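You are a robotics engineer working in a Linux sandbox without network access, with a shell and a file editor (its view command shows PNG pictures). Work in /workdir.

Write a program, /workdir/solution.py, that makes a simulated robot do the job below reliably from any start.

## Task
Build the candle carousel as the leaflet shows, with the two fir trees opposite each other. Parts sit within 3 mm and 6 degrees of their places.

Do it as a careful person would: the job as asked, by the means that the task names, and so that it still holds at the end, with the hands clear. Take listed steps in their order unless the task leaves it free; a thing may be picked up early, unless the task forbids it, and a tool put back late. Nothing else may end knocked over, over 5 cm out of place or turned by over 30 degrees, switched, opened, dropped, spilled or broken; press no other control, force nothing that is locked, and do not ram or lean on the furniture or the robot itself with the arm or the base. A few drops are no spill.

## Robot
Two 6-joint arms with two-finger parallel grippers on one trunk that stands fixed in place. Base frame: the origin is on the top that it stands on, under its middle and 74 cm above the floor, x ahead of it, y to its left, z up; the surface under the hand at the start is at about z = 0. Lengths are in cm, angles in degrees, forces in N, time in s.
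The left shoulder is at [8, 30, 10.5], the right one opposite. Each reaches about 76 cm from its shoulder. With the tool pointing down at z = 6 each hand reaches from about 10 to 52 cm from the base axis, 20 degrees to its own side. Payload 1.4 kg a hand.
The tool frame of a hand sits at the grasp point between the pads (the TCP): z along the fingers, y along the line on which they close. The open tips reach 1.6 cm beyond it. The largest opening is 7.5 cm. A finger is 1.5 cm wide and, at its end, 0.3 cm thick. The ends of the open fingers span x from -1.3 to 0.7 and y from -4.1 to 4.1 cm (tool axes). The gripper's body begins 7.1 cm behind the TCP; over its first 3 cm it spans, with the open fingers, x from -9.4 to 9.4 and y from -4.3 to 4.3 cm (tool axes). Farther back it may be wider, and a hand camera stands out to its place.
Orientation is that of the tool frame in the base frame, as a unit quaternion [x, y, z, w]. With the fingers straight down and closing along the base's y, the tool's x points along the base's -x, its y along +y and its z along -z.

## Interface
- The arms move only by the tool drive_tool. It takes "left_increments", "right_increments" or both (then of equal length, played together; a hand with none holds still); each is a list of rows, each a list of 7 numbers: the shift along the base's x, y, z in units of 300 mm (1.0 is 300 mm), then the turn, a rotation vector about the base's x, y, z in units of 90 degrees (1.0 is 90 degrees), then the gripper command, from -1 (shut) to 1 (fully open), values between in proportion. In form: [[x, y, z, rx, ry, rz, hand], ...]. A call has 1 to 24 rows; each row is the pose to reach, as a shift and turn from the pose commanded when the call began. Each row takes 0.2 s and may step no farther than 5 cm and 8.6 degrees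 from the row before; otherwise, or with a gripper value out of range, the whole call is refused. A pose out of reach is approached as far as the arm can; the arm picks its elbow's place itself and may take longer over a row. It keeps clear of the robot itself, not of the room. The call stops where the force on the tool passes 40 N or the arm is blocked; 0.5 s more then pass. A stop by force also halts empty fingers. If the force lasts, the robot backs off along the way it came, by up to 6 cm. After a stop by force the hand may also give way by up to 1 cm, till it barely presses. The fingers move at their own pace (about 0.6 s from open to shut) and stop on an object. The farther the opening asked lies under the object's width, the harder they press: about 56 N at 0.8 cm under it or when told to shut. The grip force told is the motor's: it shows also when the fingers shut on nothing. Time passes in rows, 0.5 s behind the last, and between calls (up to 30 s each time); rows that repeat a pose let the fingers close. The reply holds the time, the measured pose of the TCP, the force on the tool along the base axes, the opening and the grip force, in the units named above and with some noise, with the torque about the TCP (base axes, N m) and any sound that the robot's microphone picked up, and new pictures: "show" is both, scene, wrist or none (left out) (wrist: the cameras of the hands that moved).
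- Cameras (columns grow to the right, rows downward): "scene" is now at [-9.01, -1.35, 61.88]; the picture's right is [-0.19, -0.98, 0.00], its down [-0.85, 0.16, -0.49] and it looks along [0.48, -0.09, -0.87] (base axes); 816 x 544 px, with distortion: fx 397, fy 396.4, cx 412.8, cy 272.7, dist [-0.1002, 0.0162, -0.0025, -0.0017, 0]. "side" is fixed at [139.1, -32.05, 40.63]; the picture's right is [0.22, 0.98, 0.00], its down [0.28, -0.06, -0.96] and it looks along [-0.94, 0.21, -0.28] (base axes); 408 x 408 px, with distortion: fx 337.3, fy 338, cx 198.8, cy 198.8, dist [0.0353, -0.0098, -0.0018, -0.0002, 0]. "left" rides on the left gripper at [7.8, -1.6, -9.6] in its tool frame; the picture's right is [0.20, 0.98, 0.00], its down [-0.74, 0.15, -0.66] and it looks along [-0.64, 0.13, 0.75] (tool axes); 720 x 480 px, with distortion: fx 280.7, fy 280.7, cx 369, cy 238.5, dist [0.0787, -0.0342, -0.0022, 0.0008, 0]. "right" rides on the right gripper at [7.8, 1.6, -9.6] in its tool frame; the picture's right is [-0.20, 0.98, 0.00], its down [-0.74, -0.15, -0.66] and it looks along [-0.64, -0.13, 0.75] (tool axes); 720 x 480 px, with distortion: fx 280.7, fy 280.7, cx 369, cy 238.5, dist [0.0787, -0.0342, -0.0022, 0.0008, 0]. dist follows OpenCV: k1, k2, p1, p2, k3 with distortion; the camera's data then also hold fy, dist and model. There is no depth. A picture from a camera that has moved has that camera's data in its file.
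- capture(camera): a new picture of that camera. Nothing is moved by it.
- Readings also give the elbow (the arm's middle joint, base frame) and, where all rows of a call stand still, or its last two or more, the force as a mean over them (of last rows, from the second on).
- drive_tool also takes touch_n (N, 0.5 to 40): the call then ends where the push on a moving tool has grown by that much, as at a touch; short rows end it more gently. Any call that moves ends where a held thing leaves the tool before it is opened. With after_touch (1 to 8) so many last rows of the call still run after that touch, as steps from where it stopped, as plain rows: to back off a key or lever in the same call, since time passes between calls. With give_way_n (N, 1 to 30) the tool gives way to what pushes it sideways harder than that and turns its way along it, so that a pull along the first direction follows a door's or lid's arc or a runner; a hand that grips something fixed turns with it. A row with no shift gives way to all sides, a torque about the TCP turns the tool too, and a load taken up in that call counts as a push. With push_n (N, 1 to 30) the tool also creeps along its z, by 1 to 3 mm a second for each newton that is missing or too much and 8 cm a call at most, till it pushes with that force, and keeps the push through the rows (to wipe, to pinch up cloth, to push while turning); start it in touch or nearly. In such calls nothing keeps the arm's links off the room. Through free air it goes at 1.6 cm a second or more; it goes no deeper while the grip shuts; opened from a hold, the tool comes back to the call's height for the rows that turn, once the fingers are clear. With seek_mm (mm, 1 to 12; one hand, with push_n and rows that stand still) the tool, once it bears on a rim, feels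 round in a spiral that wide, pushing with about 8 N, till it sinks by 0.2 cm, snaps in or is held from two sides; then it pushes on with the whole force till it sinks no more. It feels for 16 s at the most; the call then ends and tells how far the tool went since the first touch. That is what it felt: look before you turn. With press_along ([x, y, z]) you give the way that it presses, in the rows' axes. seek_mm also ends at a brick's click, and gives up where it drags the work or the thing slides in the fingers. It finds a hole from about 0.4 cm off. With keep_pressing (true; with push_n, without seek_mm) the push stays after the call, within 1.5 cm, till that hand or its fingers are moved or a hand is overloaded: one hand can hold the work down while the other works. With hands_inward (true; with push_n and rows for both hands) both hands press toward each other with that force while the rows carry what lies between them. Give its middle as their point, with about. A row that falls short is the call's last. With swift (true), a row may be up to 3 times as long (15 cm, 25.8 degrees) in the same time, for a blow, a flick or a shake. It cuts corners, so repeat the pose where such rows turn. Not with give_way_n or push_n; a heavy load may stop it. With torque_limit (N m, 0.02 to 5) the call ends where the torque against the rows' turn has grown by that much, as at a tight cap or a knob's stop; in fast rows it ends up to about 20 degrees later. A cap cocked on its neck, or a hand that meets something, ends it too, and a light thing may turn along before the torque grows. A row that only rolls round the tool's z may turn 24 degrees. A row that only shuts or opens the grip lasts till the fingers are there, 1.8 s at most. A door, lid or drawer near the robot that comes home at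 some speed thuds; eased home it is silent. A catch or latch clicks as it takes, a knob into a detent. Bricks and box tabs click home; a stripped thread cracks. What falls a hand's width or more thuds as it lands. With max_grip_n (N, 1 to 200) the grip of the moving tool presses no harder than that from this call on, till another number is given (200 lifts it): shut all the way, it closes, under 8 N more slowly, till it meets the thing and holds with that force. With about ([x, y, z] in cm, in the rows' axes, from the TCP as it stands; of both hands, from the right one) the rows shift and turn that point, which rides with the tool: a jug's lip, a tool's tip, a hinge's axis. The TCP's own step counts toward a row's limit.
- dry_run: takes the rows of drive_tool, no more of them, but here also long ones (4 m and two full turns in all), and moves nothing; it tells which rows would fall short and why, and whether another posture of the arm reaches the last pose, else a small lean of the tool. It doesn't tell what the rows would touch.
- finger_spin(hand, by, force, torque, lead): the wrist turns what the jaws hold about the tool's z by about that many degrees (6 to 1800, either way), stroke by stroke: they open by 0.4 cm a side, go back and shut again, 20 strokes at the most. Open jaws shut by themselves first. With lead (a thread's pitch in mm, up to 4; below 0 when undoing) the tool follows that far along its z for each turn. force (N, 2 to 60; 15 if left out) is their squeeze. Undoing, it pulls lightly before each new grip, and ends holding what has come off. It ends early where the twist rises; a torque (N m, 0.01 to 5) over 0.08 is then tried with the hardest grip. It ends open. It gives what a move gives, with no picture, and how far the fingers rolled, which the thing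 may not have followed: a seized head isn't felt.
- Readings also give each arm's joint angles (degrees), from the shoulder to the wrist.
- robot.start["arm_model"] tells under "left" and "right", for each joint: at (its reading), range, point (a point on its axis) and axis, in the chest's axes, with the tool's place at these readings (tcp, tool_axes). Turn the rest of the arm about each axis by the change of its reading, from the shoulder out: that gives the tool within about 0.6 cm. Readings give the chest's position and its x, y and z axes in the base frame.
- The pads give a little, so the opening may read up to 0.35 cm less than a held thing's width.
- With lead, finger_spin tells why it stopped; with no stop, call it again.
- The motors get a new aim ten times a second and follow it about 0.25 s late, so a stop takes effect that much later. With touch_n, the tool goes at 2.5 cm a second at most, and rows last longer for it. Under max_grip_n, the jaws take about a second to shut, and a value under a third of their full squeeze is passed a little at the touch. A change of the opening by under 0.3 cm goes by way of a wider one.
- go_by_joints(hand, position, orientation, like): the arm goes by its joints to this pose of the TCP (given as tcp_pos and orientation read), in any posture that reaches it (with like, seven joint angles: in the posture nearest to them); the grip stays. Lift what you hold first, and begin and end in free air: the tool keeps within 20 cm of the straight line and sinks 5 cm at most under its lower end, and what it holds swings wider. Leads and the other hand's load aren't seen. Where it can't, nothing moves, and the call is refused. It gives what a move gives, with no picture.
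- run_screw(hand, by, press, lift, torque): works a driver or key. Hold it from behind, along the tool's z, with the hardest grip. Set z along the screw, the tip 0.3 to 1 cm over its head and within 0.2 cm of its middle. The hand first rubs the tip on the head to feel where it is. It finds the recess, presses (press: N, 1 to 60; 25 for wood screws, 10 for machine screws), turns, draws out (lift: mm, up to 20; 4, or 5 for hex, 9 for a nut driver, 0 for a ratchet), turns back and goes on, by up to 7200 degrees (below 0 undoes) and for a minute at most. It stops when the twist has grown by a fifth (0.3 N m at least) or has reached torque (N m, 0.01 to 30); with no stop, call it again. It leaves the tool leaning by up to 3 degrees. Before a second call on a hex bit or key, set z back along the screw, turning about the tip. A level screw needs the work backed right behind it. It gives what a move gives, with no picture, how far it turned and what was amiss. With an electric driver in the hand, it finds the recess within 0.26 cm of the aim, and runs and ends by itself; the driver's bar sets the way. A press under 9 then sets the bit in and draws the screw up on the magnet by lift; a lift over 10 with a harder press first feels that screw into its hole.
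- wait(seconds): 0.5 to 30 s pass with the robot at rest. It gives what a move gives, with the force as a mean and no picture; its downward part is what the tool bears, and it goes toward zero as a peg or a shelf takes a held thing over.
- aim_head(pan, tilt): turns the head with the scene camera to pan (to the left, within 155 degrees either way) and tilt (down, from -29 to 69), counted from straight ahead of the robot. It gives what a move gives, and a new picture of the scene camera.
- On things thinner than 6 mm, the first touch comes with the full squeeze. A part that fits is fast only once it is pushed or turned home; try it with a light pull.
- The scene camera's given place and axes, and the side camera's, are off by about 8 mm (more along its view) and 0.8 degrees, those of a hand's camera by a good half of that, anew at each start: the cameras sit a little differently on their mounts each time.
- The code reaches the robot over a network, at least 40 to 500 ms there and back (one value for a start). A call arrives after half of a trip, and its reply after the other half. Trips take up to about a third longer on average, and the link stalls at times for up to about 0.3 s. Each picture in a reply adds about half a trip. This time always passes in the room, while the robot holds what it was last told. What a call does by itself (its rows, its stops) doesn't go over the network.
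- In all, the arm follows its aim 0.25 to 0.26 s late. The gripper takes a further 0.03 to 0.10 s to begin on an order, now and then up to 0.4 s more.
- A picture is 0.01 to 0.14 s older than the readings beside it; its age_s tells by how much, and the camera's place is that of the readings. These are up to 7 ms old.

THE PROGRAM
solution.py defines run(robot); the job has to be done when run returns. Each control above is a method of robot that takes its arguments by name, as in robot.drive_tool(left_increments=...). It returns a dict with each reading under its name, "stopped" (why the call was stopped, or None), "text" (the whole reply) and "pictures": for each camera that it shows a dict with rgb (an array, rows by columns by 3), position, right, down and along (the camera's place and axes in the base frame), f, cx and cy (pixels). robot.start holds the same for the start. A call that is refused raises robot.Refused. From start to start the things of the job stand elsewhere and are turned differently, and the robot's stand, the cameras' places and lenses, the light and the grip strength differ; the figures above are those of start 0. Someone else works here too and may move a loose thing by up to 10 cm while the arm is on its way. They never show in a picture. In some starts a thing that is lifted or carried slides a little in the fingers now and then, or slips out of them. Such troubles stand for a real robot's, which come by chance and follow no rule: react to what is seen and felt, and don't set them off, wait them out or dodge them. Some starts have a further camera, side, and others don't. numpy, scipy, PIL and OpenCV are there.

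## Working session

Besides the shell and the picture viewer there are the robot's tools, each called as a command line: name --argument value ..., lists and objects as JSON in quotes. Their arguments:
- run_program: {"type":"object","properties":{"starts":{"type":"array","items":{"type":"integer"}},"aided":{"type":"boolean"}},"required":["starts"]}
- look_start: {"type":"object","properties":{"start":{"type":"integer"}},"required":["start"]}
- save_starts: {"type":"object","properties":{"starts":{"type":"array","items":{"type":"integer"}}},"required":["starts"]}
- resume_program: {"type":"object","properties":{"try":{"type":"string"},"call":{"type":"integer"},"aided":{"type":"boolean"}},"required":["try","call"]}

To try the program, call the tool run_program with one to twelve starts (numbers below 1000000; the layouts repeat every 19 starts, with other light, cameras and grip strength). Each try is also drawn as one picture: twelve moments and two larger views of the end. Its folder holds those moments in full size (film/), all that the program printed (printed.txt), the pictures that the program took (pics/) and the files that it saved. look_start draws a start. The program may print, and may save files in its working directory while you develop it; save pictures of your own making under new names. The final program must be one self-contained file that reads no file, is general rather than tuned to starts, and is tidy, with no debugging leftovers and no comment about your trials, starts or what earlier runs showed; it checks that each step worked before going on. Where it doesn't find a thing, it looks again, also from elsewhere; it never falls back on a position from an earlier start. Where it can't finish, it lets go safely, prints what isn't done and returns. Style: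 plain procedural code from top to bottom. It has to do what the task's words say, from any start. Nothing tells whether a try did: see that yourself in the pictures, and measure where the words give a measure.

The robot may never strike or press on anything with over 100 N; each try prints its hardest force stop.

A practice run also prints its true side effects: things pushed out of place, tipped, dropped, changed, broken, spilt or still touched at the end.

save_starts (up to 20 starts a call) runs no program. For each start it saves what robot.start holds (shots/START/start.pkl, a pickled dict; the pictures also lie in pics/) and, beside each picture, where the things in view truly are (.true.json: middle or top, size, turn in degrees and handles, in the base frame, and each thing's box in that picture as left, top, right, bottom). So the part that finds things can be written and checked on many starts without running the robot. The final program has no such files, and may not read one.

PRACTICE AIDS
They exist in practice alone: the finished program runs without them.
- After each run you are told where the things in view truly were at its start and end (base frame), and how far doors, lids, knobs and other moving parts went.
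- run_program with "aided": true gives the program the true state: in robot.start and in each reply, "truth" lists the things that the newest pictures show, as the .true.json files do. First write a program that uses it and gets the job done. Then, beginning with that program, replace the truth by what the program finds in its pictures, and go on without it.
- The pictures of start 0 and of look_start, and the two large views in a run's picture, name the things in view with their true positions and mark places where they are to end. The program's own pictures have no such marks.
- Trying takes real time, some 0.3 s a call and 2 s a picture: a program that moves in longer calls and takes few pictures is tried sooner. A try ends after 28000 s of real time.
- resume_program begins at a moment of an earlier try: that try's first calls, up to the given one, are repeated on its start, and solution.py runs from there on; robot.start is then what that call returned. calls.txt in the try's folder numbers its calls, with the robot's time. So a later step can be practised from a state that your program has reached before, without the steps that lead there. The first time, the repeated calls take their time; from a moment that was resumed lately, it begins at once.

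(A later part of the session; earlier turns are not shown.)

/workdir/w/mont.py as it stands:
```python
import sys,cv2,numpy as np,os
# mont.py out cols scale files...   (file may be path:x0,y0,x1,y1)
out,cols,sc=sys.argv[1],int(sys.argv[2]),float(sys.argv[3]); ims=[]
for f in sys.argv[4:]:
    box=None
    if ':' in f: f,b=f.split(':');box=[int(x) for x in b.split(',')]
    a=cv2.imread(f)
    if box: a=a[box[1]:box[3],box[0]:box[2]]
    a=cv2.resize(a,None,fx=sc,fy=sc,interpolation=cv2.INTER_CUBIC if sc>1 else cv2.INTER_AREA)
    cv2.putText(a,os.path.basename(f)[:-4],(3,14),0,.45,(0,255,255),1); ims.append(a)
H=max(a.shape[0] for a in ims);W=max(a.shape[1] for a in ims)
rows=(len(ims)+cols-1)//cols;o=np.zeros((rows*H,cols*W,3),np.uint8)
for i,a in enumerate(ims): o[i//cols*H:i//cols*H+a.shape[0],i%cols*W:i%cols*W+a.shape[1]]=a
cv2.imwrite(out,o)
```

```bash
cd /workdir; grep -n "no room to carry" -B32 -A22 solution.py | cut -c1-190; grep -n "crossbar" solution.py | cut -c1-200; awk 'NR>=560' runs/033_start3020/calls.txt | tr '\n' ';' | sed 's/ s drive_tool/d/g;s/ s capture/c/g;s/ s dry_run/y/g' | cut -c1-3500; ls runs/033_start3020/film
```

```text
2178-            plan = best_plan(plan_carry(job, arm, part, seat, (30, 20, 10, 0)) for arm in job.arms)
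2179-            if plan.room > 0.2:
2180-                return plan
2181-    return None
2182-
2183-
2184-def recover(job, plan):
2185-    """If a step has failed midway: free the hands, put back what is still held, and find what got away."""
2186-    loaded = [arm for arm in job.arms if arm.load and arm.gap > GRIPS[arm.load.name].width / 3]
2187-    for arm in loaded:
2188-        slide(job, arm, raised(arm.hand.T, 2))
2189-    for arm in job.arms:
2190-        if arm.opening == 0 and arm not in loaded:
2191-            lost, arm.load = arm.load, None
2192-            draw_off(job, arm)
2193-            if lost:
2194-                attach(lost, None)
2195-                seek(job, lost, [capture(job, job.head)])
2196-    if loaded:
2197-        plan.put = plan.heading
2198-        set_in(job, plan, plan.origin)
2199-
2200-
2201-def next_plan(job, seats):
2202-    """The plan for one of these seats or, if something that has been moved leaves no room for that, for putting that back."""
2203-    bring_base_back(job)
2204-    if seats[0].name == "vane":
2205-        bring_in_reach(job, waiting_parts(job, "vane")[0])
2206-    plan = choose(job, seats)
2207-    if plan.room < 0.45:
2208-        plan = plan_tidying(job) or plan
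2209-    if plan.room < 0.2:
2210:        raise Trouble(f"no room to carry the {plan.part.name}")
2211-    return plan
2212-
2213-
2214-def carry_out(job, plan):
2215-    """Take the part to the plan's seat, unless it is no longer where the plan has it."""
2216-    if not come_near(job, plan):
2217-        return
2218-    take_hold(job, plan)
2219-    lift_free(job, plan)
2220-    set_in(job, plan, plan.seat)
2221-    if plan.seat.carrier.name != "mat" and not see_home(job, plan, plan.seat):
2222-        print(f"The {plan.part.name} does not sit quite right.")
2223-    if plan.part.name == "vane":
2224-        draw_off(job, other(job, plan.arm))
2225-
2226-
2227-def fill_a_seat(job, seats):
2228-    """Fill one of these seats, with several tries."""
2229-    plan = None
2230-    for _ in range(8):
2231-        try:
2232-            recover(job, plan)
287:    crossbar=shape(box(WALNUT, (-8.4, 8.4), (-1.2, 1.2), (0, 1.2)),
318:       (group(("rack", 0), *[("vane", (0, y, 0.42)) for y in (-7, 0, 7)]), 2), (ALONE["crossbar"], 1), (ALONE["hub"], 1),
322:PERIODS = dict(mat=180, base=180, turntable=90, crossbar=180, hub=60, vane=360, rack=360)
1147:        # Pillars and crossbar sway with the hub.
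1148:        targets = [t for t in targets if t.name not in ("pillar", "crossbar")]
1187:    turns = np.arange(0, PERIODS[name], 8) if name in ("crossbar", "vane", "rack") else 0
1364:        if thing.name in ("base", "crossbar", "vane"):
1423:    crossbar=grip(1.0, 2.4, (45, 40, 35, 50), force=35, spread=0.7),
1428:NOT_ROUND = dict(crossbar=(0, 2, -2, 4, -4), vane=(2.0, 2.4))
1430:LOOSE = ("tree", "snowman", "toadstool", "crossbar", "hub")
2128:    spindle = seat_on("crossbar", turntable, (0, 0, 16.45), 0.65, square_to=base)
2134:        [seat_on("crossbar", base, (0, 0, 15.3), 1.2, first=spindle)],
560 1094.5d;561 1095.0c;562 1095.6c;563 1096.5c;564 1098.8d;565 1100.0d;566 1101.2d;567 1101.6c;568 1102.3c;569 1104.8d;570 1106.4d;571 1107.7d;572 1108.1c;573 1108.9c;574 1111.0d;575 1112.8d;576 1114.8d;577 1117.6d;578 1118.2c;579 1118.9c;580 1121.6d;581 1122.0c;582 1124.5d;583 1125.0c;584 1126.9d;585 1128.0d;586 1128.4c;587 1130.3d;588 1131.6d;589 1132.0c;590 1134.8d;591 1136.3d;592 1136.7c;593 1144.1d;594 1147.7d;595 1153.2d;596 1153.6c;597 1154.2c;598 1154.8c;599 1156.8d;600 1158.0d;601 1159.1d;602 1159.6c;603 1160.2c;604 1162.0d;605 1163.2d;606 1164.5d;607 1165.0c;608 1165.7c;609 1167.6d;610 1168.8d;611 1169.2c;612 1169.9c;613 1171.8d;614 1173.1d;615 1174.2d;616 1174.7c;617 1175.3c;618 1177.2d;619 1178.4d;620 1179.6d;621 1180.0c;622 1180.7c;623 1182.9d;624 1185.7d;625 1186.1c;626 1186.7c;627 1188.3c;628 1188.9c;629 1190.9d;630 1192.0d;631 1193.2d;632 1193.7c;633 1194.4c;634 1196.1d;635 1197.3d;636 1198.5d;637 1199.0c;638 1199.7c;639 1201.6d;640 1202.8d;641 1204.1d;642 1204.5c;643 1205.1c;644 1207.0d;645 1208.1d;646 1209.2d;647 1209.6c;648 1210.2c;649 1212.1d;650 1213.3d;651 1214.6d;652 1215.1c;653 1215.7c;654 1218.1d;655 1220.7d;656 1221.1c;657 1221.8c;658 1223.4c;659 1224.0c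;660 1225.8d;661 1227.6d;662 1230.3d;663 1230.8c;664 1231.4c;665 1233.8d;666 1234.8d;667 1236.0d;668 1236.5c;669 1237.1c;670 1239.7d;671 1242.2d;672 1242.8c;673 1243.4c;674 1245.6d;675 1246.8d;676 1247.9d;677 1249.1d;678 1249.5c;679 1250.1c;680 1252.4d;681 1254.9d;682 1255.4c;683 1256.0c;684 1257.7c;685 1258.3c;686 1260.2d;687 1261.3d;688 1262.4d;689 1263.6d;690 1264.0c;691 1264.7c;692 1266.6d;693 1267.7d;694 1268.9d;695 1269.4c;696 1270.0c;697 1272.3d;698 1274.9d;699 1275.3c;700 1276.0c;701 1277.7c;702 1278.3c;703 1280.3d;704 1281.5d;705 1282.0c;706 1282.6c;707 1284.9d;708 1287.5d;709 1288.0c;710 1288.6c;711 1290.2c;712 1290.8c;713 1292.7d;714 1293.9d;715 1295.1d;716 1296.2d;717 1296.6c;718 1297.2c;719 1299.2d;720 1300.3d;721 1301.5d;722 1301.9c;723 1302.5c;724 1304.5d;725 1305.7d;726 1306.8d;727 1307.3c;728 1307.9c;729 1309.8d;730 1311.0d;731 1312.3d;732 1312.7c;733 1313.3c;734 1315.4d;735 1316.5d;736 1317.9d;737 1318.4c;738 1318.9c;739 1321.4d;740 1324.0d;741 1324.4c;742 1325.0c;743 1327.8d;744 1334.6d;745 1337.7d;746 1344.2d;747 1344.7c;748 1345.3c;749 1345.9c;750 1348.4d;751 1349.5d;752 1350.7d;753 1351.1c;754 1351.7c;755 1354.3d;756 1355.8d;757 1357.2d;758 1357.6c;759 1358.2c;760 1360.3d;761 1362.0d;762 1364.0d;763 1375.3d;764 1376.9d;765 1383.0d;766 1386.0d;767 1386.6c;
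00_0s.png
01_53s.png
02_126s.png
03_187s.png
04_365s.png
05_521s.png
06_632s.png
07_818s.png
08_1020s.png
09_1118s.png
10_1280s.png
11_1387s.png
```

View /workdir/runs/033_start3020/film.png

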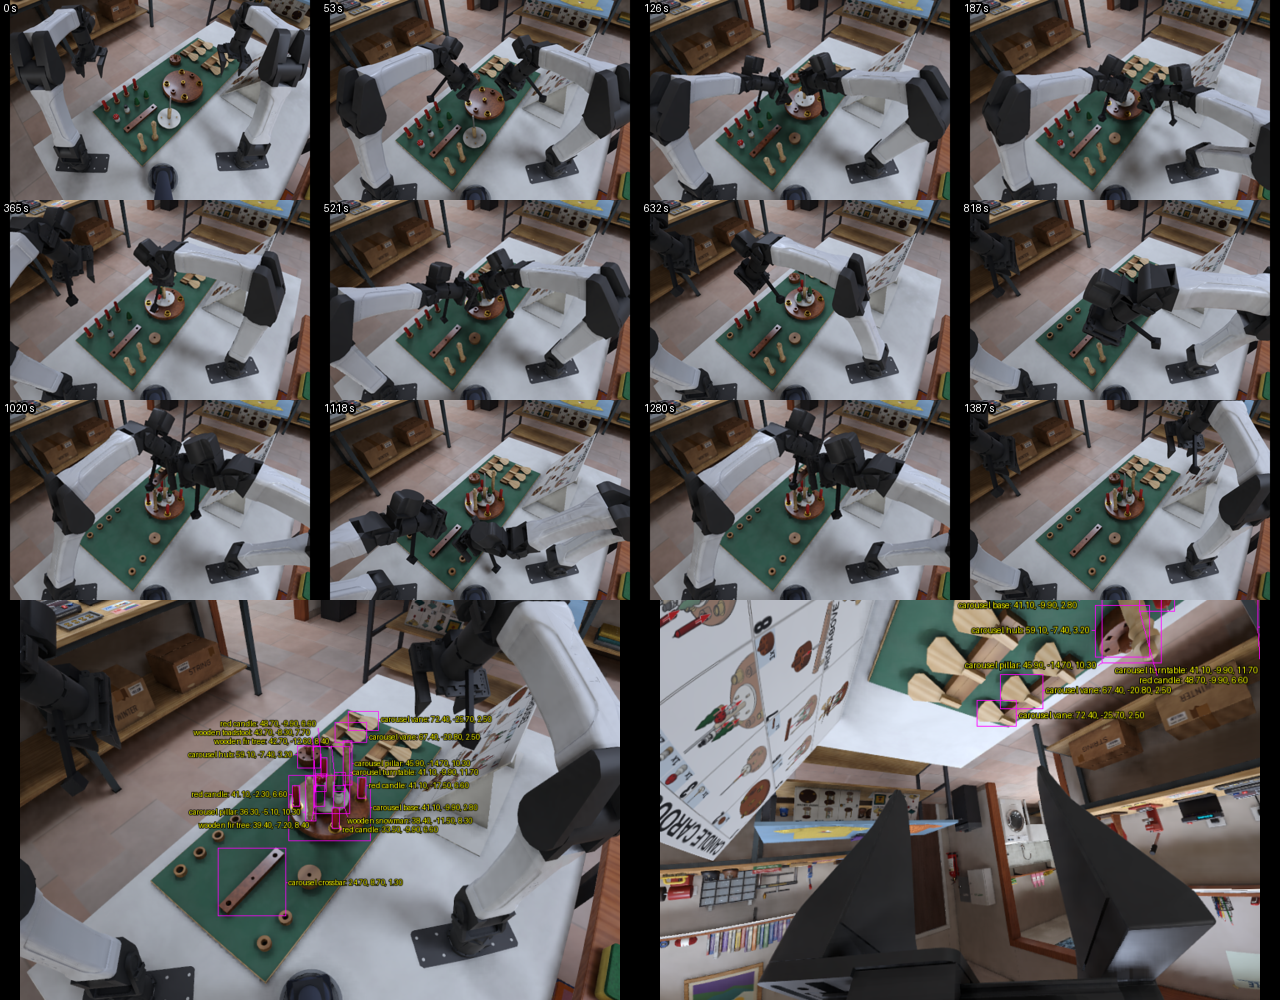

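View /workdir/runs/033_start3013/film.png

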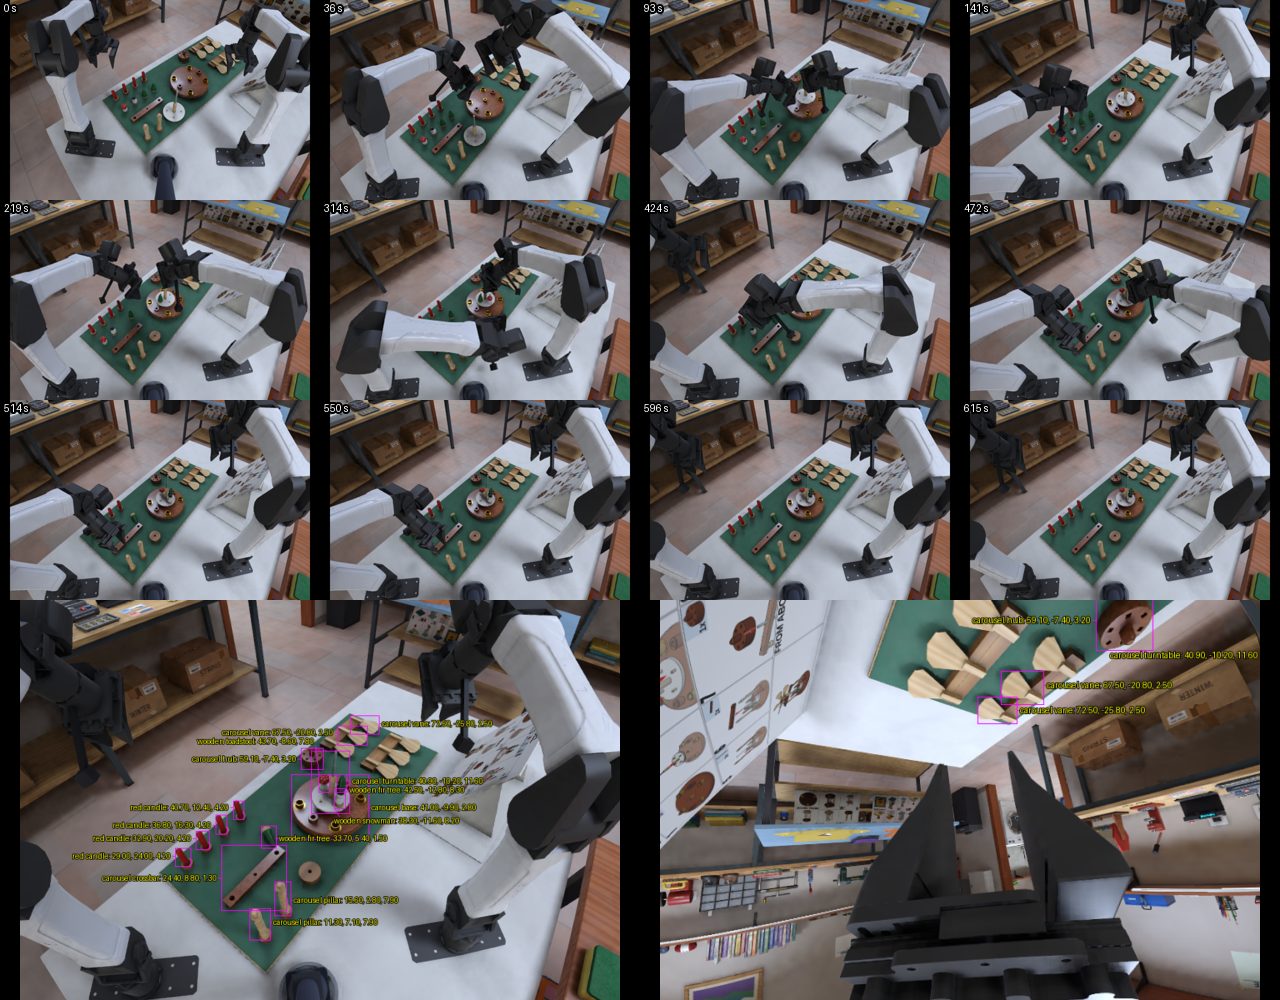

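```bash
cd /workdir && P=runs/033_start3020/pics; python3 w/mont.py w/a.png 4 0.66 $P/651_*.png $P/652_*.png $P/653_*.png $P/663_*.png $P/664_*.png $P/678_*.png $P/679_*.png $P/717_*.png $P/718_*.png $P/737_*.png $P/738_*.png 2>&1 | tail -1 ; ls $P/65[1-3]* | head; a=$(grep -n "^def set_in" solution.py | cut -d: -f1); sed -n "$((a-150)),$((a+50))p" solution.py | cut -c1-180
```

```text
runs/033_start3020/pics/651_right.json
runs/033_start3020/pics/651_right.png


def lift_free(job, plan):
    """Lift the part out of its holder; twist it a little if it sticks, and leave it there if that does not help."""
    arm, part, lift = plan.arm, plan.part, GRIPS[plan.part.name].lift
    plan.origin = seat_on(part.name, job.things[0], (0, 0, 0), lift - 0.6)
    plan.origin.T, plan.heading = inverse(job.things[0].T) @ world(part), bearing(arm.hand.T[:, 1]) - 90
    for attempt in range(4):
        up = raised(arm.hand.T, lift + 0.4 - off_seat(part, plan.origin).over)
        if attempt:
            follow(job, arm, [about_z(angle, place(part)) @ pose(-place(part)) @ up for angle in (2, 3, 0, -2, -3, 0)])
        else:
            slide(job, arm, up)
        look_at_load(job, arm, [arm], [])
        if off_seat(part, plan.origin).over > lift - 0.3:
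            return
    slide(job, arm, arm.hand.T)
    let_go(job, plan, plan.origin)
    raise Trouble(f"the {part.name} sticks in its holder")


def look_at_load(job, arm, arms, freedoms):
    """Find how the part lies in the fingers, also if it has slid a long way."""
    for shift, turn in ((0.25, 3), (0.8, 12)):
        if arm.gap < GRIPS[arm.load.name].width / 3:
            raise Trouble(f"the {arm.load.name} has slipped out")
        edges = look(job, arms, freedoms + [in_the_hand(arm, shift, turn)])
        if support(edges, arm.load)[0] > 0.4:
            break
    return edges


# ---------------------------------------------------------------- setting a part in

def seat_on(name, carrier, at, top, turn=0.0, square_to=None, first=None):
    """A place for a part's origin on its carrier; top is how far it slides in to get there. A part may
    have to be threaded on to another seat first."""
    return Record(name=name, carrier=carrier, T=about_z(turn, at), top=top, square_to=square_to or carrier, first=first, part=None)


def goes_round(seat):
    return seat.carrier.name in TURN_GRIPS and seat.T[:2, 3].any()


def limit_pitch(job, plan, seat):
    """Parts tip a little between the pads. Find the range of pitch in which the hand has room to make up for that."""
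    in_hand, around = hand_balls(plan.arm, GRIPS[plan.part.name].opening), without_other_arm(job, plan.arm)
    roomy = [pitch for pitch in plan.pitch + np.arange(-18, 19, 1.5)
             if room_at(plan.arm, poses_at(seat, upright_at(plan.part.T, pitch), plan.put), in_hand, around) > 0.35]
    plan.pitches = (min(roomy), max(roomy)) if roomy else (plan.pitch, plan.pitch)


def hold_of(plan):
    """How the part lies in the hand, but for the lean that the hand has no room to make up for."""
    return upright_at(plan.part.T, np.clip(pitch_of(inverse(plan.part.T)), *plan.pitches))


def aim(plan, seat, height):
    return hand_over(seat, hold_of(plan), plan.put, height)


def off_seat(part, seat):
    """How far a part is beside its seat and over it (cm), and how much it is turned from it (degrees)."""
    M = inverse(seat_pose(seat)) @ world(part)
    turn = wrap(bearing(M[:, 0]), PERIODS[part.name]) * (part.name in NOT_ROUND) if part.name in PERIODS else 0
    return Record(beside=length(M[:2, 3]), over=M[2, 3], angle=np.hypot(lean(M), turn))


def is_in(part, seat):
    off = off_seat(part, seat)
    return off.beside < 0.35 and off.over < seat.top - 0.3


def look_at_seat(job, plan, seat):
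    look(job, job.arms, play_of(seat.carrier) + [in_the_hand(plan.arm, 0.13, 1.7)])
    if np.degrees(length(plan.arm.last_miss[3:])) > 2:
        raise Trouble("something gives way to the hand")


def line_up(job, plan, seat):
    """Look and correct till the part hangs just over its seat."""
    for _ in range(5):
        if seat.carrier.name != "mat" and lean(inverse(hold_of(plan)) @ plan.part.T) > 9:
            raise Trouble(f"the {plan.part.name} has tipped in the fingers")
        off, askew = off_seat(plan.part, seat), twist_between(plan.arm.hand.T, aim(plan, seat, 0))[3:]
        if off.beside < 0.1 and np.degrees(length(askew)) < 1.5 and seat.top < off.over < seat.top + 0.6:
            return
        settle(job, plan.arm, aim(plan, seat, seat.top + 0.3))
        look_at_seat(job, plan, seat)


def feel_in(job, plan, seat):
    """A vane's square peg has hardly any play in its hole: rest it lightly on the rim and move it round in a spiral."""
    T = aim(plan, seat, seat.top - 0.3)
    slide(job, plan.arm, T, step=0.3)
    follow(job, plan.arm, [pose((*circle(0.06 + 0.0085 * k, [45 * k])[0], 0)) @ T for k in range(46)] + [T])


def press(job, plan, seat, height, wiggle=0.0):
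    """Send the part to this height over its seat, straight or round a small circle. Tells how high it stays."""
    T = aim(plan, seat, height)
    if wiggle:
        follow(job, plan.arm, [pose((*p, 0)) @ T for p in circle(wiggle, range(0, 420, 60))] + [T])
    else:
        slide(job, plan.arm, T, step=0.3)
    return off_seat(plan.part, seat).over


def press_home(job, plan, seat):
    """Lower the part in short steps, so that it never presses hard, and wiggle it where it sticks."""
    height = min(off_seat(plan.part, seat).over, seat.top + 0.1)
    for _ in range(5):
        target = max(height - 0.65, -0.5)
        reached = press(job, plan, seat, target)
        if reached > max(height - 0.35, 0.12):
            reached = press(job, plan, seat, target, 0.17)
        if reached > height - 0.35 or (reached < 0.12 and target < -0.25):
            return
        height = reached


def insert(job, plan, seat):
    """Bring the part on to its seat, and see that it got there. Tells whether it is at least well in."""
    for attempt in range(8):
        if not is_in(plan.part, seat):
            over = off_seat(plan.part, seat).over
            if over < seat.top + 0.2:
                slide(job, plan.arm, raised(plan.arm.hand.T, seat.top + 0.5 - over))
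            if seat.carrier.name == "hub" and attempt in (2, 4, 6):
                hold_hub_anew(job, plan, seat)
            line_up(job, plan, seat)
            if seat.name == "vane":
                feel_in(job, plan, seat)
        press_home(job, plan, seat)
        look_at(job, job.arms, seat.carrier, [in_the_hand(plan.arm, 0.15, 2)])
        if is_in(plan.part, seat) and (off_seat(plan.part, seat).over < 0.18 or attempt > 3):
            return True
    return False


def let_go(job, plan, seat):
    """Ease the push, open the fingers and draw the hand back."""
    arm, part = plan.arm, plan.part
    slide(job, arm, raised(arm.hand.T, -0.15))
    set_fingers(job, arm, GRIPS[part.name].opening)
    arm.load, seat.part = None, part
    attach(part, None if seat.carrier.name == "mat" else seat.carrier)
    slide(job, arm, drawn_back(arm.hand.T))


def set_in(job, plan, seat):
    """Carry the part to its seat and leave it there. The other hand watches, or holds the hub still for a vane."""
    arm, first = plan.arm, seat.first or seat
    if seat.carrier.name == "hub":
        hold_hub(job, plan, seat)
    else:
        for checked in (True, True, False):
            limit_pitch(job, plan, seat)
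            poses = poses_at(seat, hold_of(plan), plan.put)
            make_way(job, arm, poses)
            travel(job, arm, aim(plan, first, first.top + 1.3))
            watch(job, other(job, arm), apply(seat_pose(first), (0, 0, first.top)), poses)
            stood = place(arm.hand)
            if not checked or not check_places(job) and length(place(arm.hand) - stood) < 1:
                break
    edges = look_at_load(job, arm, job.arms, play_of(first.carrier))
    if goes_round(seat) and seat.carrier.turn_shows and find_turn([e.view for e in edges], seat.carrier, job.things):
        look(job, job.arms, play_of(seat.carrier))
    for stage in [seat.first] * bool(seat.first) + [seat]:
        if not insert(job, plan, stage):
            if seat is plan.origin:
                raise Mishap(f"the {plan.part.name} does not go back into its holder")
            raise Trouble(f"the {plan.part.name} does not go in")
    let_go(job, plan, seat)


def sits(job, part, seat):
    """Look whether a part is on its seat. A vane may droop."""
    edges = look(job, job.arms, play_of(seat.carrier) + [freedom(part, (0.1, 0.1, 0.3), 2)])
    if is_missing(edges, part):
        attach(part, None)
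        seat.part = None
        raise Trouble(f"the {part.name} has not stayed on its seat")
    off = off_seat(part, seat)
    return off.beside < 0.3 and off.over < 0.22 and off.angle < (9 if part.name == "vane" else 5.5)


def see_home(job, plan, seat):
    """See that the part just let go is home; if not, take hold of it again and press, without lifting it."""
    for attempt in range(3):
        if sits(job, plan.part, seat):
            plan.part.T = seat.T @ DROOP if seat.name == "vane" else pose(seat.T[:3, 3], plan.part.T[:3, :3])
            return True
        if attempt < 2:
            plan.turn = wrap(bearing(plan.arm.hand.T[:, 1]) - 90 - headings(plan.arm, plan.part.name, world(plan.part))[0])
            take_hold(job, plan)
            insert(job, plan, seat)
            let_go(job, plan, seat)
    return False
```

```bash
cd /workdir && P=runs/033_start3020/pics; python3 w/mont.py w/b.png 4 0.66 $P/652_*.png $P/653_*.png $P/663_*.png $P/664_*.png $P/678_*.png $P/679_*.png $P/690_*.png $P/691_*.png $P/717_*.png $P/718_*.png $P/737_*.png $P/738_*.png
```

```text
[ WARN:0@0.006] global loadsave.cpp:275 findDecoder imread_('runs/033_start3020/pics/652_*.png'): can't open/read file: check file path/integrity
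Traceback (most recent call last):
  File "/workdir/w/mont.py", line 9, in <module>
    a=cv2.resize(a,None,fx=sc,fy=sc,interpolation=cv2.INTER_CUBIC if sc>1 else cv2.INTER_AREA)
cv2.error: OpenCV(4.12.0) /io/opencv/modules/imgproc/src/resize.cpp:4208: error: (-215:Assertion failed) !ssize.empty() in function 'resize'
```

View /workdir/w/b.png

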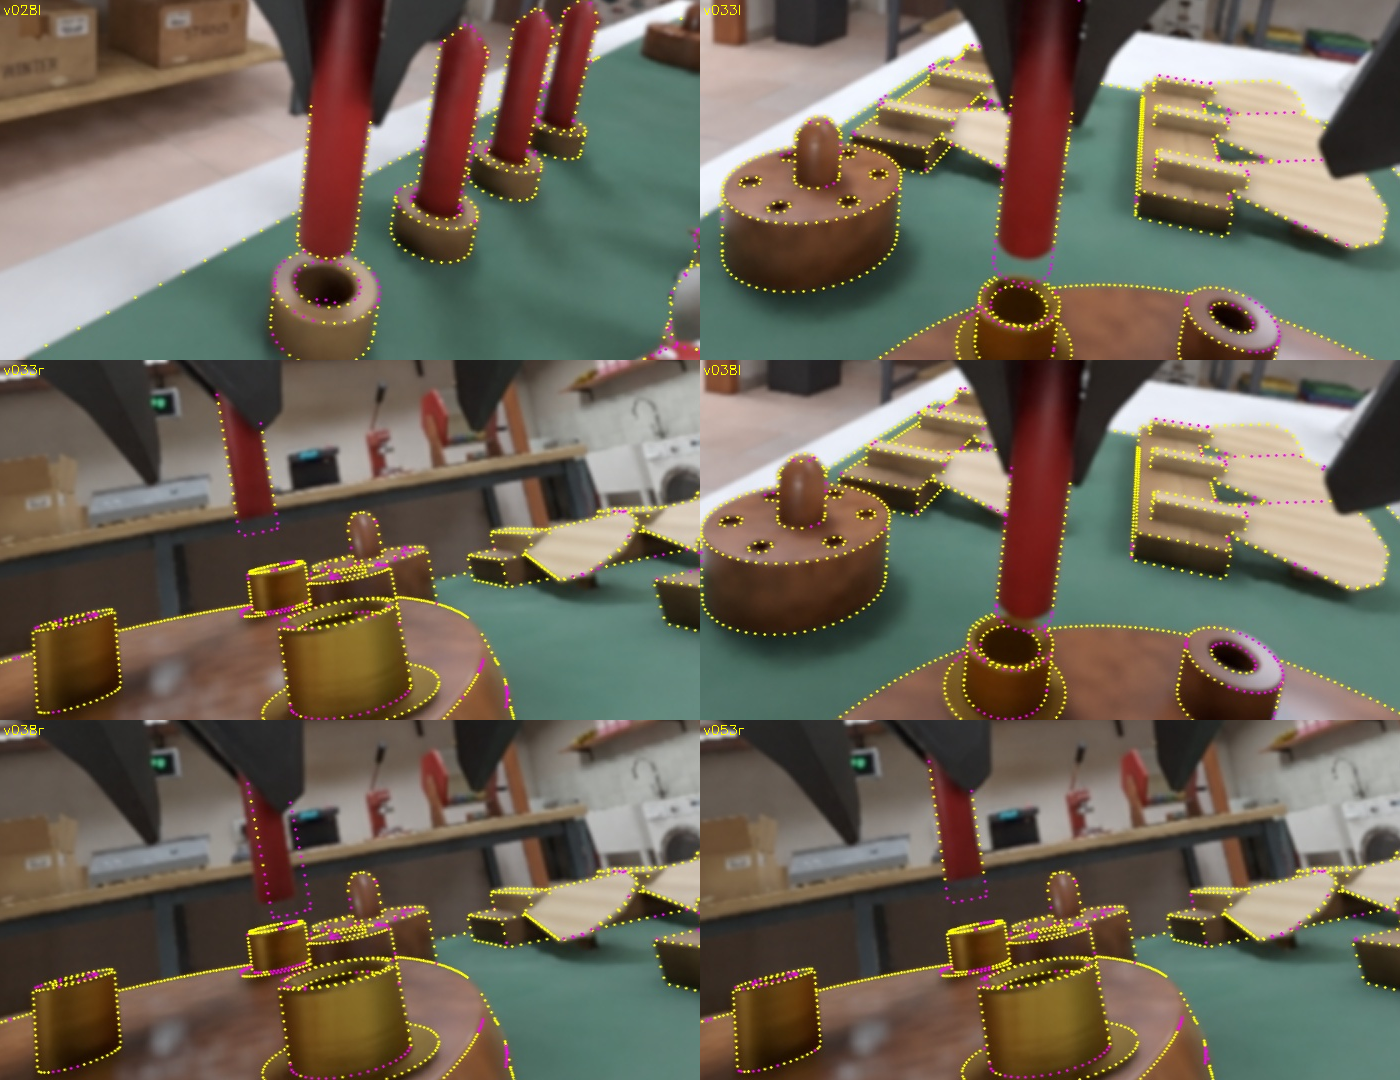

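```bash
cd /workdir && P=runs/033_start3020/pics; fs=$(ls $P/*.png | awk -F/ '{n=substr($NF,1,3)+0; if(n>=597&&n<=742) print}' | grep -v -e scene -e side); echo $fs | tr ' ' '\n' | xargs -n1 basename | tr '\n' ' '; sel=$(for n in 602 603 625 626 650 651 663 664 699 700 737 738; do ls $P/${n}_*.png 2>/dev/null; done); args=""; for f in $sel; do args="$args $f:160,40,600,400"; done; python3 w/mont.py w/c.png 4 1.0 $args; grep -n "^def play_of" -A16 solution.py; grep -n "^def look_at(" -A14 solution.py;  grep -n "^def look(" -A26 solution.py; grep -n "^def seat_pose" -A10 solution.py
```

```text
601_left.png 602_right.png 606_left.png 607_right.png 611_left.png 612_right.png 618_left.png 620_left.png 622_left.png 625_left.png 628_left.png 631_left.png 636_left.png 637_right.png 641_left.png 642_right.png 646_left.png 647_right.png 650_left.png 651_right.png 655_left.png 656_right.png 660_left.png 661_right.png 664_left.png 665_right.png 666_left.png 667_right.png 671_left.png 672_right.png 676_left.png 677_right.png 681_left.png 682_right.png 686_left.png 687_right.png 692_left.png 693_right.png 696_left.png 697_right.png 698_left.png 699_right.png 703_left.png 704_right.png 708_left.png 709_right.png 712_left.png 713_right.png 718_left.png 719_right.png 722_left.png 723_right.png 724_left.png 725_right.png 730_left.png 731_right.png 735_left.png 736_right.png 739_left.png 740_right.png 741_left.png 742_right.png 1600:def play_of(thing, lean=0.5):
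1601-    """How a thing may have moved, with those under it: the base slides, the turntable and the hub turn and lean,
1602-    and a vane in its rack only turns."""
1603-    if thing.name == "mat":
1604-        return []
1605-    if thing.name == "base":
1606-        return [on_the_mat(thing, 0.05, 0.2)]
1607-    if thing.parent is None:
1608-        return [on_the_mat(thing, 0.02 if thing.name == "vane" else 0.25)]
1609-    if thing.name == "turntable":
1610-        return play_of(thing.parent) + [freedom(thing, 0.02, (lean, lean, 3), pose((0, 0, 1)))]
1611-    if thing.name == "hub":
1612-        return play_of(thing.parent, 1.5) + [freedom(thing, 0.02, (2, 2, 3 * thing.turn_shows), pose((0, 0, 1.5)))]
1613-    return play_of(thing.parent) + [freedom(thing, (0.1, 0.1, 0.3), 2)]
1614-
1615-
1616-def look_at(job, arms, thing, more=()):
1616:def look_at(job, arms, thing, more=()):
1617-    """Look at a thing that may have turned about its axis by any angle."""
1618-    edges = look(job, arms, play_of(thing) + list(more))
1619-    if thing.name in TURN_GRIPS and thing.turn_shows and find_turn([e.view for e in edges], thing, job.things):
1620-        edges = look(job, arms, play_of(thing) + list(more))
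1621-    return edges
1622-
1623-
1624-def come_near(job, plan):
1625-    """Bring the hand over the part and see that it is still there. Tells whether the plan still holds."""
1626-    arm, part, near = plan.arm, plan.part, drawn_back(grasp(plan))
1627-    make_way(job, arm, [grasp(plan), near])
1628-    stand_offs = [raised(backed(near, back), up) for back, up in ((3, 5), (0, 7), (6, 3), (0, 4), (3, 1), (0, 0))]
1629-    opening, around = GRIPS[part.name].opening, obstacles(job, arm)
1630-    travel(job, arm, best_of((room_at(arm, [T], hand_balls(arm, opening), around), T) for T in stand_offs)[1], opening)
1142:def look(job, arms, freedoms=()):
1143-    """Take pictures with these hands, and fit the hands' poses and the freedoms to them."""
1144-    views, hands = [capture(job, arm.camera) for arm in arms], [hand_freedom(arm) for arm in arms]
1145-    targets = [t for t in job.things if t.name == "mat" or min(length(place(t) - place(v.camera)) for v in views) < 55]
1146-    if any(hub.parent and hub.parent.name == "turntable" for hub in named(job, "hub")):
1147-        # Pillars and crossbar sway with the hub.
1148-        targets = [t for t in targets if t.name not in ("pillar", "crossbar")]
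1149-    # Vanes rock in their holes, so each may lie a little differently at each look.
1150-    movers = [free.node for free in freedoms]
1151-    rocking = {vane: vane.T for vane in named(job, "vane") if vane.parent in movers and vane not in movers}
1152-    all_edges = fit(views, targets, job.things, hands + list(freedoms) + [freedom(vane, 0.07, 1.5, pose((0, 0, 0.5))) for vane in rocking])
1153-    for vane, T in rocking.items():
1154-        vane.T = T
1155-    for arm, free, edges in zip(arms, hands, all_edges):
1156-        if edges.found.sum() > max(60, 0.3 * edges.weight.sum()):
1157-            learn_errors(arm, arm.q, arm.hand.T, free)
1158-        arm.hand.T = true_pose(arm, arm.q)
1159-    return all_edges
1160-
1161-
1162-def on_the_mat(thing, shift=0.2, turn=3):
1163-    return freedom(thing, (shift, shift, 0), (0, 0, turn * (thing.name in PERIODS)))
1164-
1165-
1166-def find_turn(views, thing, things):
1167-    """Turn a thing about its axis, with all that it carries, to where the views show most of its edges."""
1168-    start, riders = thing.T, [t for t in things if rides_on(t, thing)]
1455:def seat_pose(seat):
1456-    return pose(apply(world(seat.carrier), seat.T[:3, 3]), world(seat.square_to)[:3, :3] @ seat.T[:3, :3])
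1457-
1458-
1459-def hand_over(seat, hold, heading, height):
1460-    """The hand's pose, about this heading, that has a part held in the pose hold so high over the seat."""
1461-    S, hand = seat_pose(seat) @ pose((0, 0, height)), inverse(hold)
1462-    turn = heading + 90 - bearing(S[:, 0]) - bearing(hand[:, 1])
1463-    if seat.name in NOT_ROUND:
1464-        turn -= wrap(turn, PERIODS[seat.name])
1465-    return S @ about_z(turn) @ hand
```

View /workdir/w/c.png

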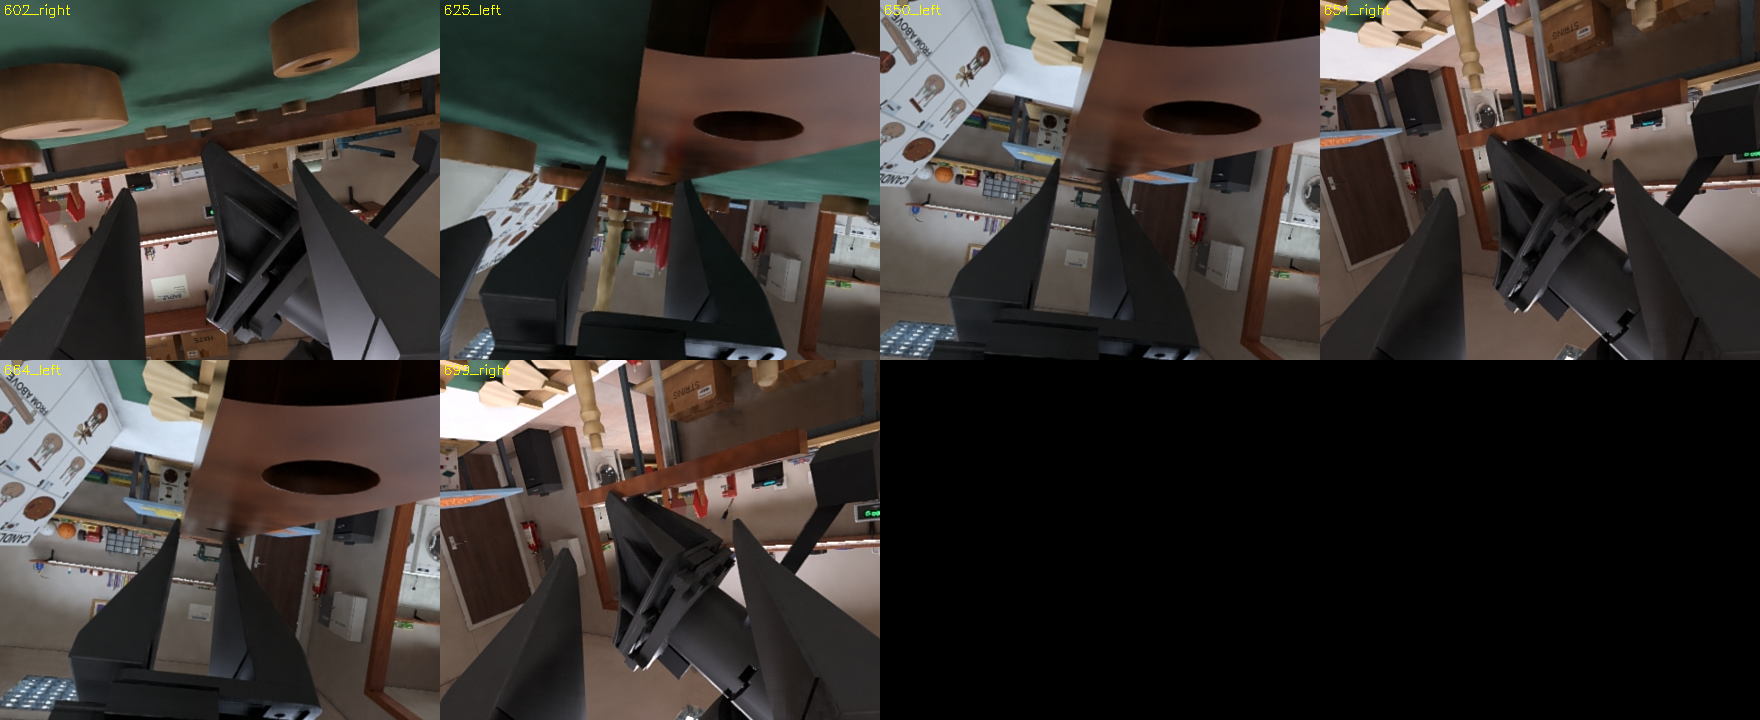

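```bash
cd /workdir && python3 - <<'E'
import cv2,numpy as np,glob
P='runs/033_start3020/pics/'
ims=[]
for n in (647,651,656,661,665,672,682,693,699,709,723,740):
    a=cv2.imread(P+f'{n}_right.png')[40:220,280:560][::-1,::-1]
    a=cv2.resize((255*(a/255)**.75).astype(np.uint8),None,fx=1.7,fy=1.7,interpolation=cv2.INTER_CUBIC);cv2.putText(a,str(n),(3,16),0,.6,(0,255,255),2);ims.append(a)
cv2.imwrite('w/c.png',np.vstack([np.hstack(ims[i:i+4]) for i in (0,4,8)]))
E
grep -n "turntable=shape" -A4 solution.py; grep -n "crossbar=shape" -A3 solution.py; sed -n 2120,2176p solution.py; sed -n 2227,2262p solution.py; ls w/*.py
```

```text
274:    turntable=shape(
275-        lathe(STEEL, [(0, 0), (0.31, 0), (0.31, 1.99, WHITE), (4.7, 1.99), (4.7, DISC_TOP), (0.75, DISC_TOP, PINE),
276-                      (0.75, 9.14), (0.31, 9.73, STEEL), (0.31, 17.1), (0, 17.1)]),
277-        *[lathe(PINE, [(0.28, DISC_TOP), (0.28, 3.2), (0, 3.2)], at) for at in PEGS]),
278-    tree=shape(lathe(PINE, [(0, 0), (1.08, 0), (1.08, 1.09, TREE), (1.22, 1.09), (0.72, 2.57), (1.01, 2.57),
287:    crossbar=shape(box(WALNUT, (-8.4, 8.4), (-1.2, 1.2), (0, 1.2)),
288-                   *[lathe(HOLE, [(r, 1.205), (0, 1.205)], (x, 0)) for x, r in ((-6.8, 0.53), (0, 0.35), (6.8, 0.53))]),
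289-    hub=shape(lathe(WALNUT, [(0, 0), (3.1, 0), (3.1, HUB_TOP), (0.79, HUB_TOP), (0.79, 4.33), (0.37, 4.9), (0, 4.9)]),
290-              *[box(HOLE, (1.95, 2.56), (-0.305, 0.305), (2, HUB_TOP + 0.005), about_z(a)) for a in range(0, 360, 60)]),
        look(job, [arm], [on_the_mat(base, 0.4, 3)])


# ---------------------------------------------------------------- the job

def steps_of(job):
    """The seats of the leaflet's steps, in its order."""
    base, turntable, hub = (named(job, name)[0] for name in ("base", "turntable", "hub"))
    spindle = seat_on("crossbar", turntable, (0, 0, 16.45), 0.65, square_to=base)
    return [
        [seat_on("turntable", base, (0, 0, 2.41), 1.68)],
        [seat_on(name, turntable, (*peg, DISC_TOP), 0.72) for name, peg in zip(("tree", "snowman", "tree", "toadstool"), PEGS)],
        [seat_on("candle", base, (*cup, 2.38), 1.45) for cup in CUPS],
        [seat_on("pillar", base, (*socket, 2.58), 1.2) for socket in SOCKETS],
        [seat_on("crossbar", base, (0, 0, 15.3), 1.2, first=spindle)],
        [seat_on("hub", turntable, (0, 0, 15.57), 1.5)],
        [seat_on("vane", hub, (*circle(HOLE_RING, [turn])[0], 1.6), 0.94, turn) for turn in range(0, 360, 60)],
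    ]


def waiting_parts(job, name):
    """The parts of this kind that have no seat yet, the nearest to an arm first."""
    parts = [part for part in named(job, name) if not any(seat.part is part for step in job.steps for seat in step)]
    return sorted(parts, key=lambda part: length(place(part) - nearest_arm(job, part).points[0]))


def turn_cost(job, arm, seat):
    """How far a seat's carrier has to be turned beforehand. The hand that holds the hub turns it some way itself."""
    angle = turn_toward(job, arm, seat)
    if seat.carrier.name == "hub":
        easy = 38 * np.sign(working_heading(job, other(job, arm), seat.carrier) - working_heading(job, arm, seat.carrier))
        return wrap(angle - easy) * (abs(wrap(angle - easy)) > 35)
    return angle * (abs(angle) > 22)


def choose(job, seats):
    """The plan for filling one of these seats next: the hardest one, or one that is soon turned to face an arm."""
    if goes_round(seats[0]):
        plans = {(arm, name): plan_carry(job, arm, waiting_parts(job, name)[0]) for arm in job.arms for name in {s.name for s in seats}}
        arm, seat = max(((arm, seat) for arm in job.arms for seat in seats),
                        key=lambda pair: plans[pair[0], pair[1].name].merit - abs(turn_cost(job, *pair)) / 150)
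        for _ in range(3):
            if turn_cost(job, arm, seat):
                turn_carrier(job, seat.carrier, np.clip(turn_cost(job, arm, seat), -95, 95))
        plan = plans[arm, seat.name] if seat.name == "vane" else plan_carry(job, arm, plans[arm, seat.name].part, seat)
        plan.seat = seat
        return plan
    parts = waiting_parts(job, seats[0].name)
    hardest = min((best_plan(plan_carry(job, arm, parts[0], seat) for arm in job.arms) for seat in seats), key=lambda plan: plan.merit)
    return best_plan([hardest] + [plan_carry(job, arm, part, hardest.seat) for arm in job.arms for part in parts[1:]])


def plan_tidying(job):
    """A plan for putting a loose part that has been moved back in its place, with the hand as steep as need be."""
    mat = job.things[0]
    for part, home in job.homes.items():
        seat = seat_on(part.name, mat, home[:3, 3], 1.0, bearing(home[:, 0]))
def fill_a_seat(job, seats):
    """Fill one of these seats, with several tries."""
    plan = None
    for _ in range(8):
        try:
            recover(job, plan)
            if any(seat.part for seat in seats):
                return
            plan = next_plan(job, seats)
            carry_out(job, plan)
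        except Mishap:
            raise
        except Trouble as trouble:
            print("Trying again:", trouble)
            job.failed += [(plan.part, plan.arm, plan.pitch)] if plan else []
    if not any(seat.part for seat in seats):
        raise Trouble(f"no {seats[0].name} could be set in")


def build(job):
    """Fill all seats, step by step."""
    for step in job.steps:
        while any(seat.part is None for seat in step):
            fill_a_seat(job, [seat for seat in step if seat.part is None])


def put_mat_back(job):
    mat = job.things[0]
    slide_mat(job, mat, job.mat_home[:3, 3], 2)
    if length(place(mat) - job.mat_home[:3, 3]) > 4:
        raise Trouble("the mat is not back in its place")


def stand_spindle_upright(job):
    turn_carrier(job, named(job, "hub")[0], 0)

w/bundle.py
w/cam.py
w/dev.py
w/dev2.py
w/e1.py
w/e2.py
w/e3.py
w/e4.py
w/e5.py
w/explib.py
w/fake.py
w/fing.py
w/harness.py
w/kin.py
w/models.py
w/mont.py
w/mont2.py
w/rep.py
w/sub.py
w/t1.py
w/t10.py
w/t11.py
w/t12.py
w/t13.py
w/t14.py
w/t15.py
w/t16.py
w/t17.py
w/t18.py
w/t19.py
w/t2.py
w/t20.py
w/t203.py
w/t21.py
w/t22.py
w/t23.py
w/t24.py
w/t25.py
w/t26.py
w/t27.py
w/t28.py
w/t29.py
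w/t3.py
w/t30.py
w/t31.py
w/t32.py
w/t33.py
w/t34.py
w/t35.py
w/t36.py
w/t37.py
w/t38.py
w/t4.py
w/t5.py
w/t6.py
w/t7.py
w/t8.py
w/t9.py
w/tab.py
w/tcol.py
w/tcol2.py
w/tcol3.py
w/tcol4.py
w/two.py
w/util.py
w/why.py
w/x0.py
w/x1.py
w/x10.py
w/x11.py
w/x2.py
w/x3.py
w/x4.py
w/x5.py
w/x6.py
w/x7.py
w/x8.py
w/x9.py
w/xf.py
```

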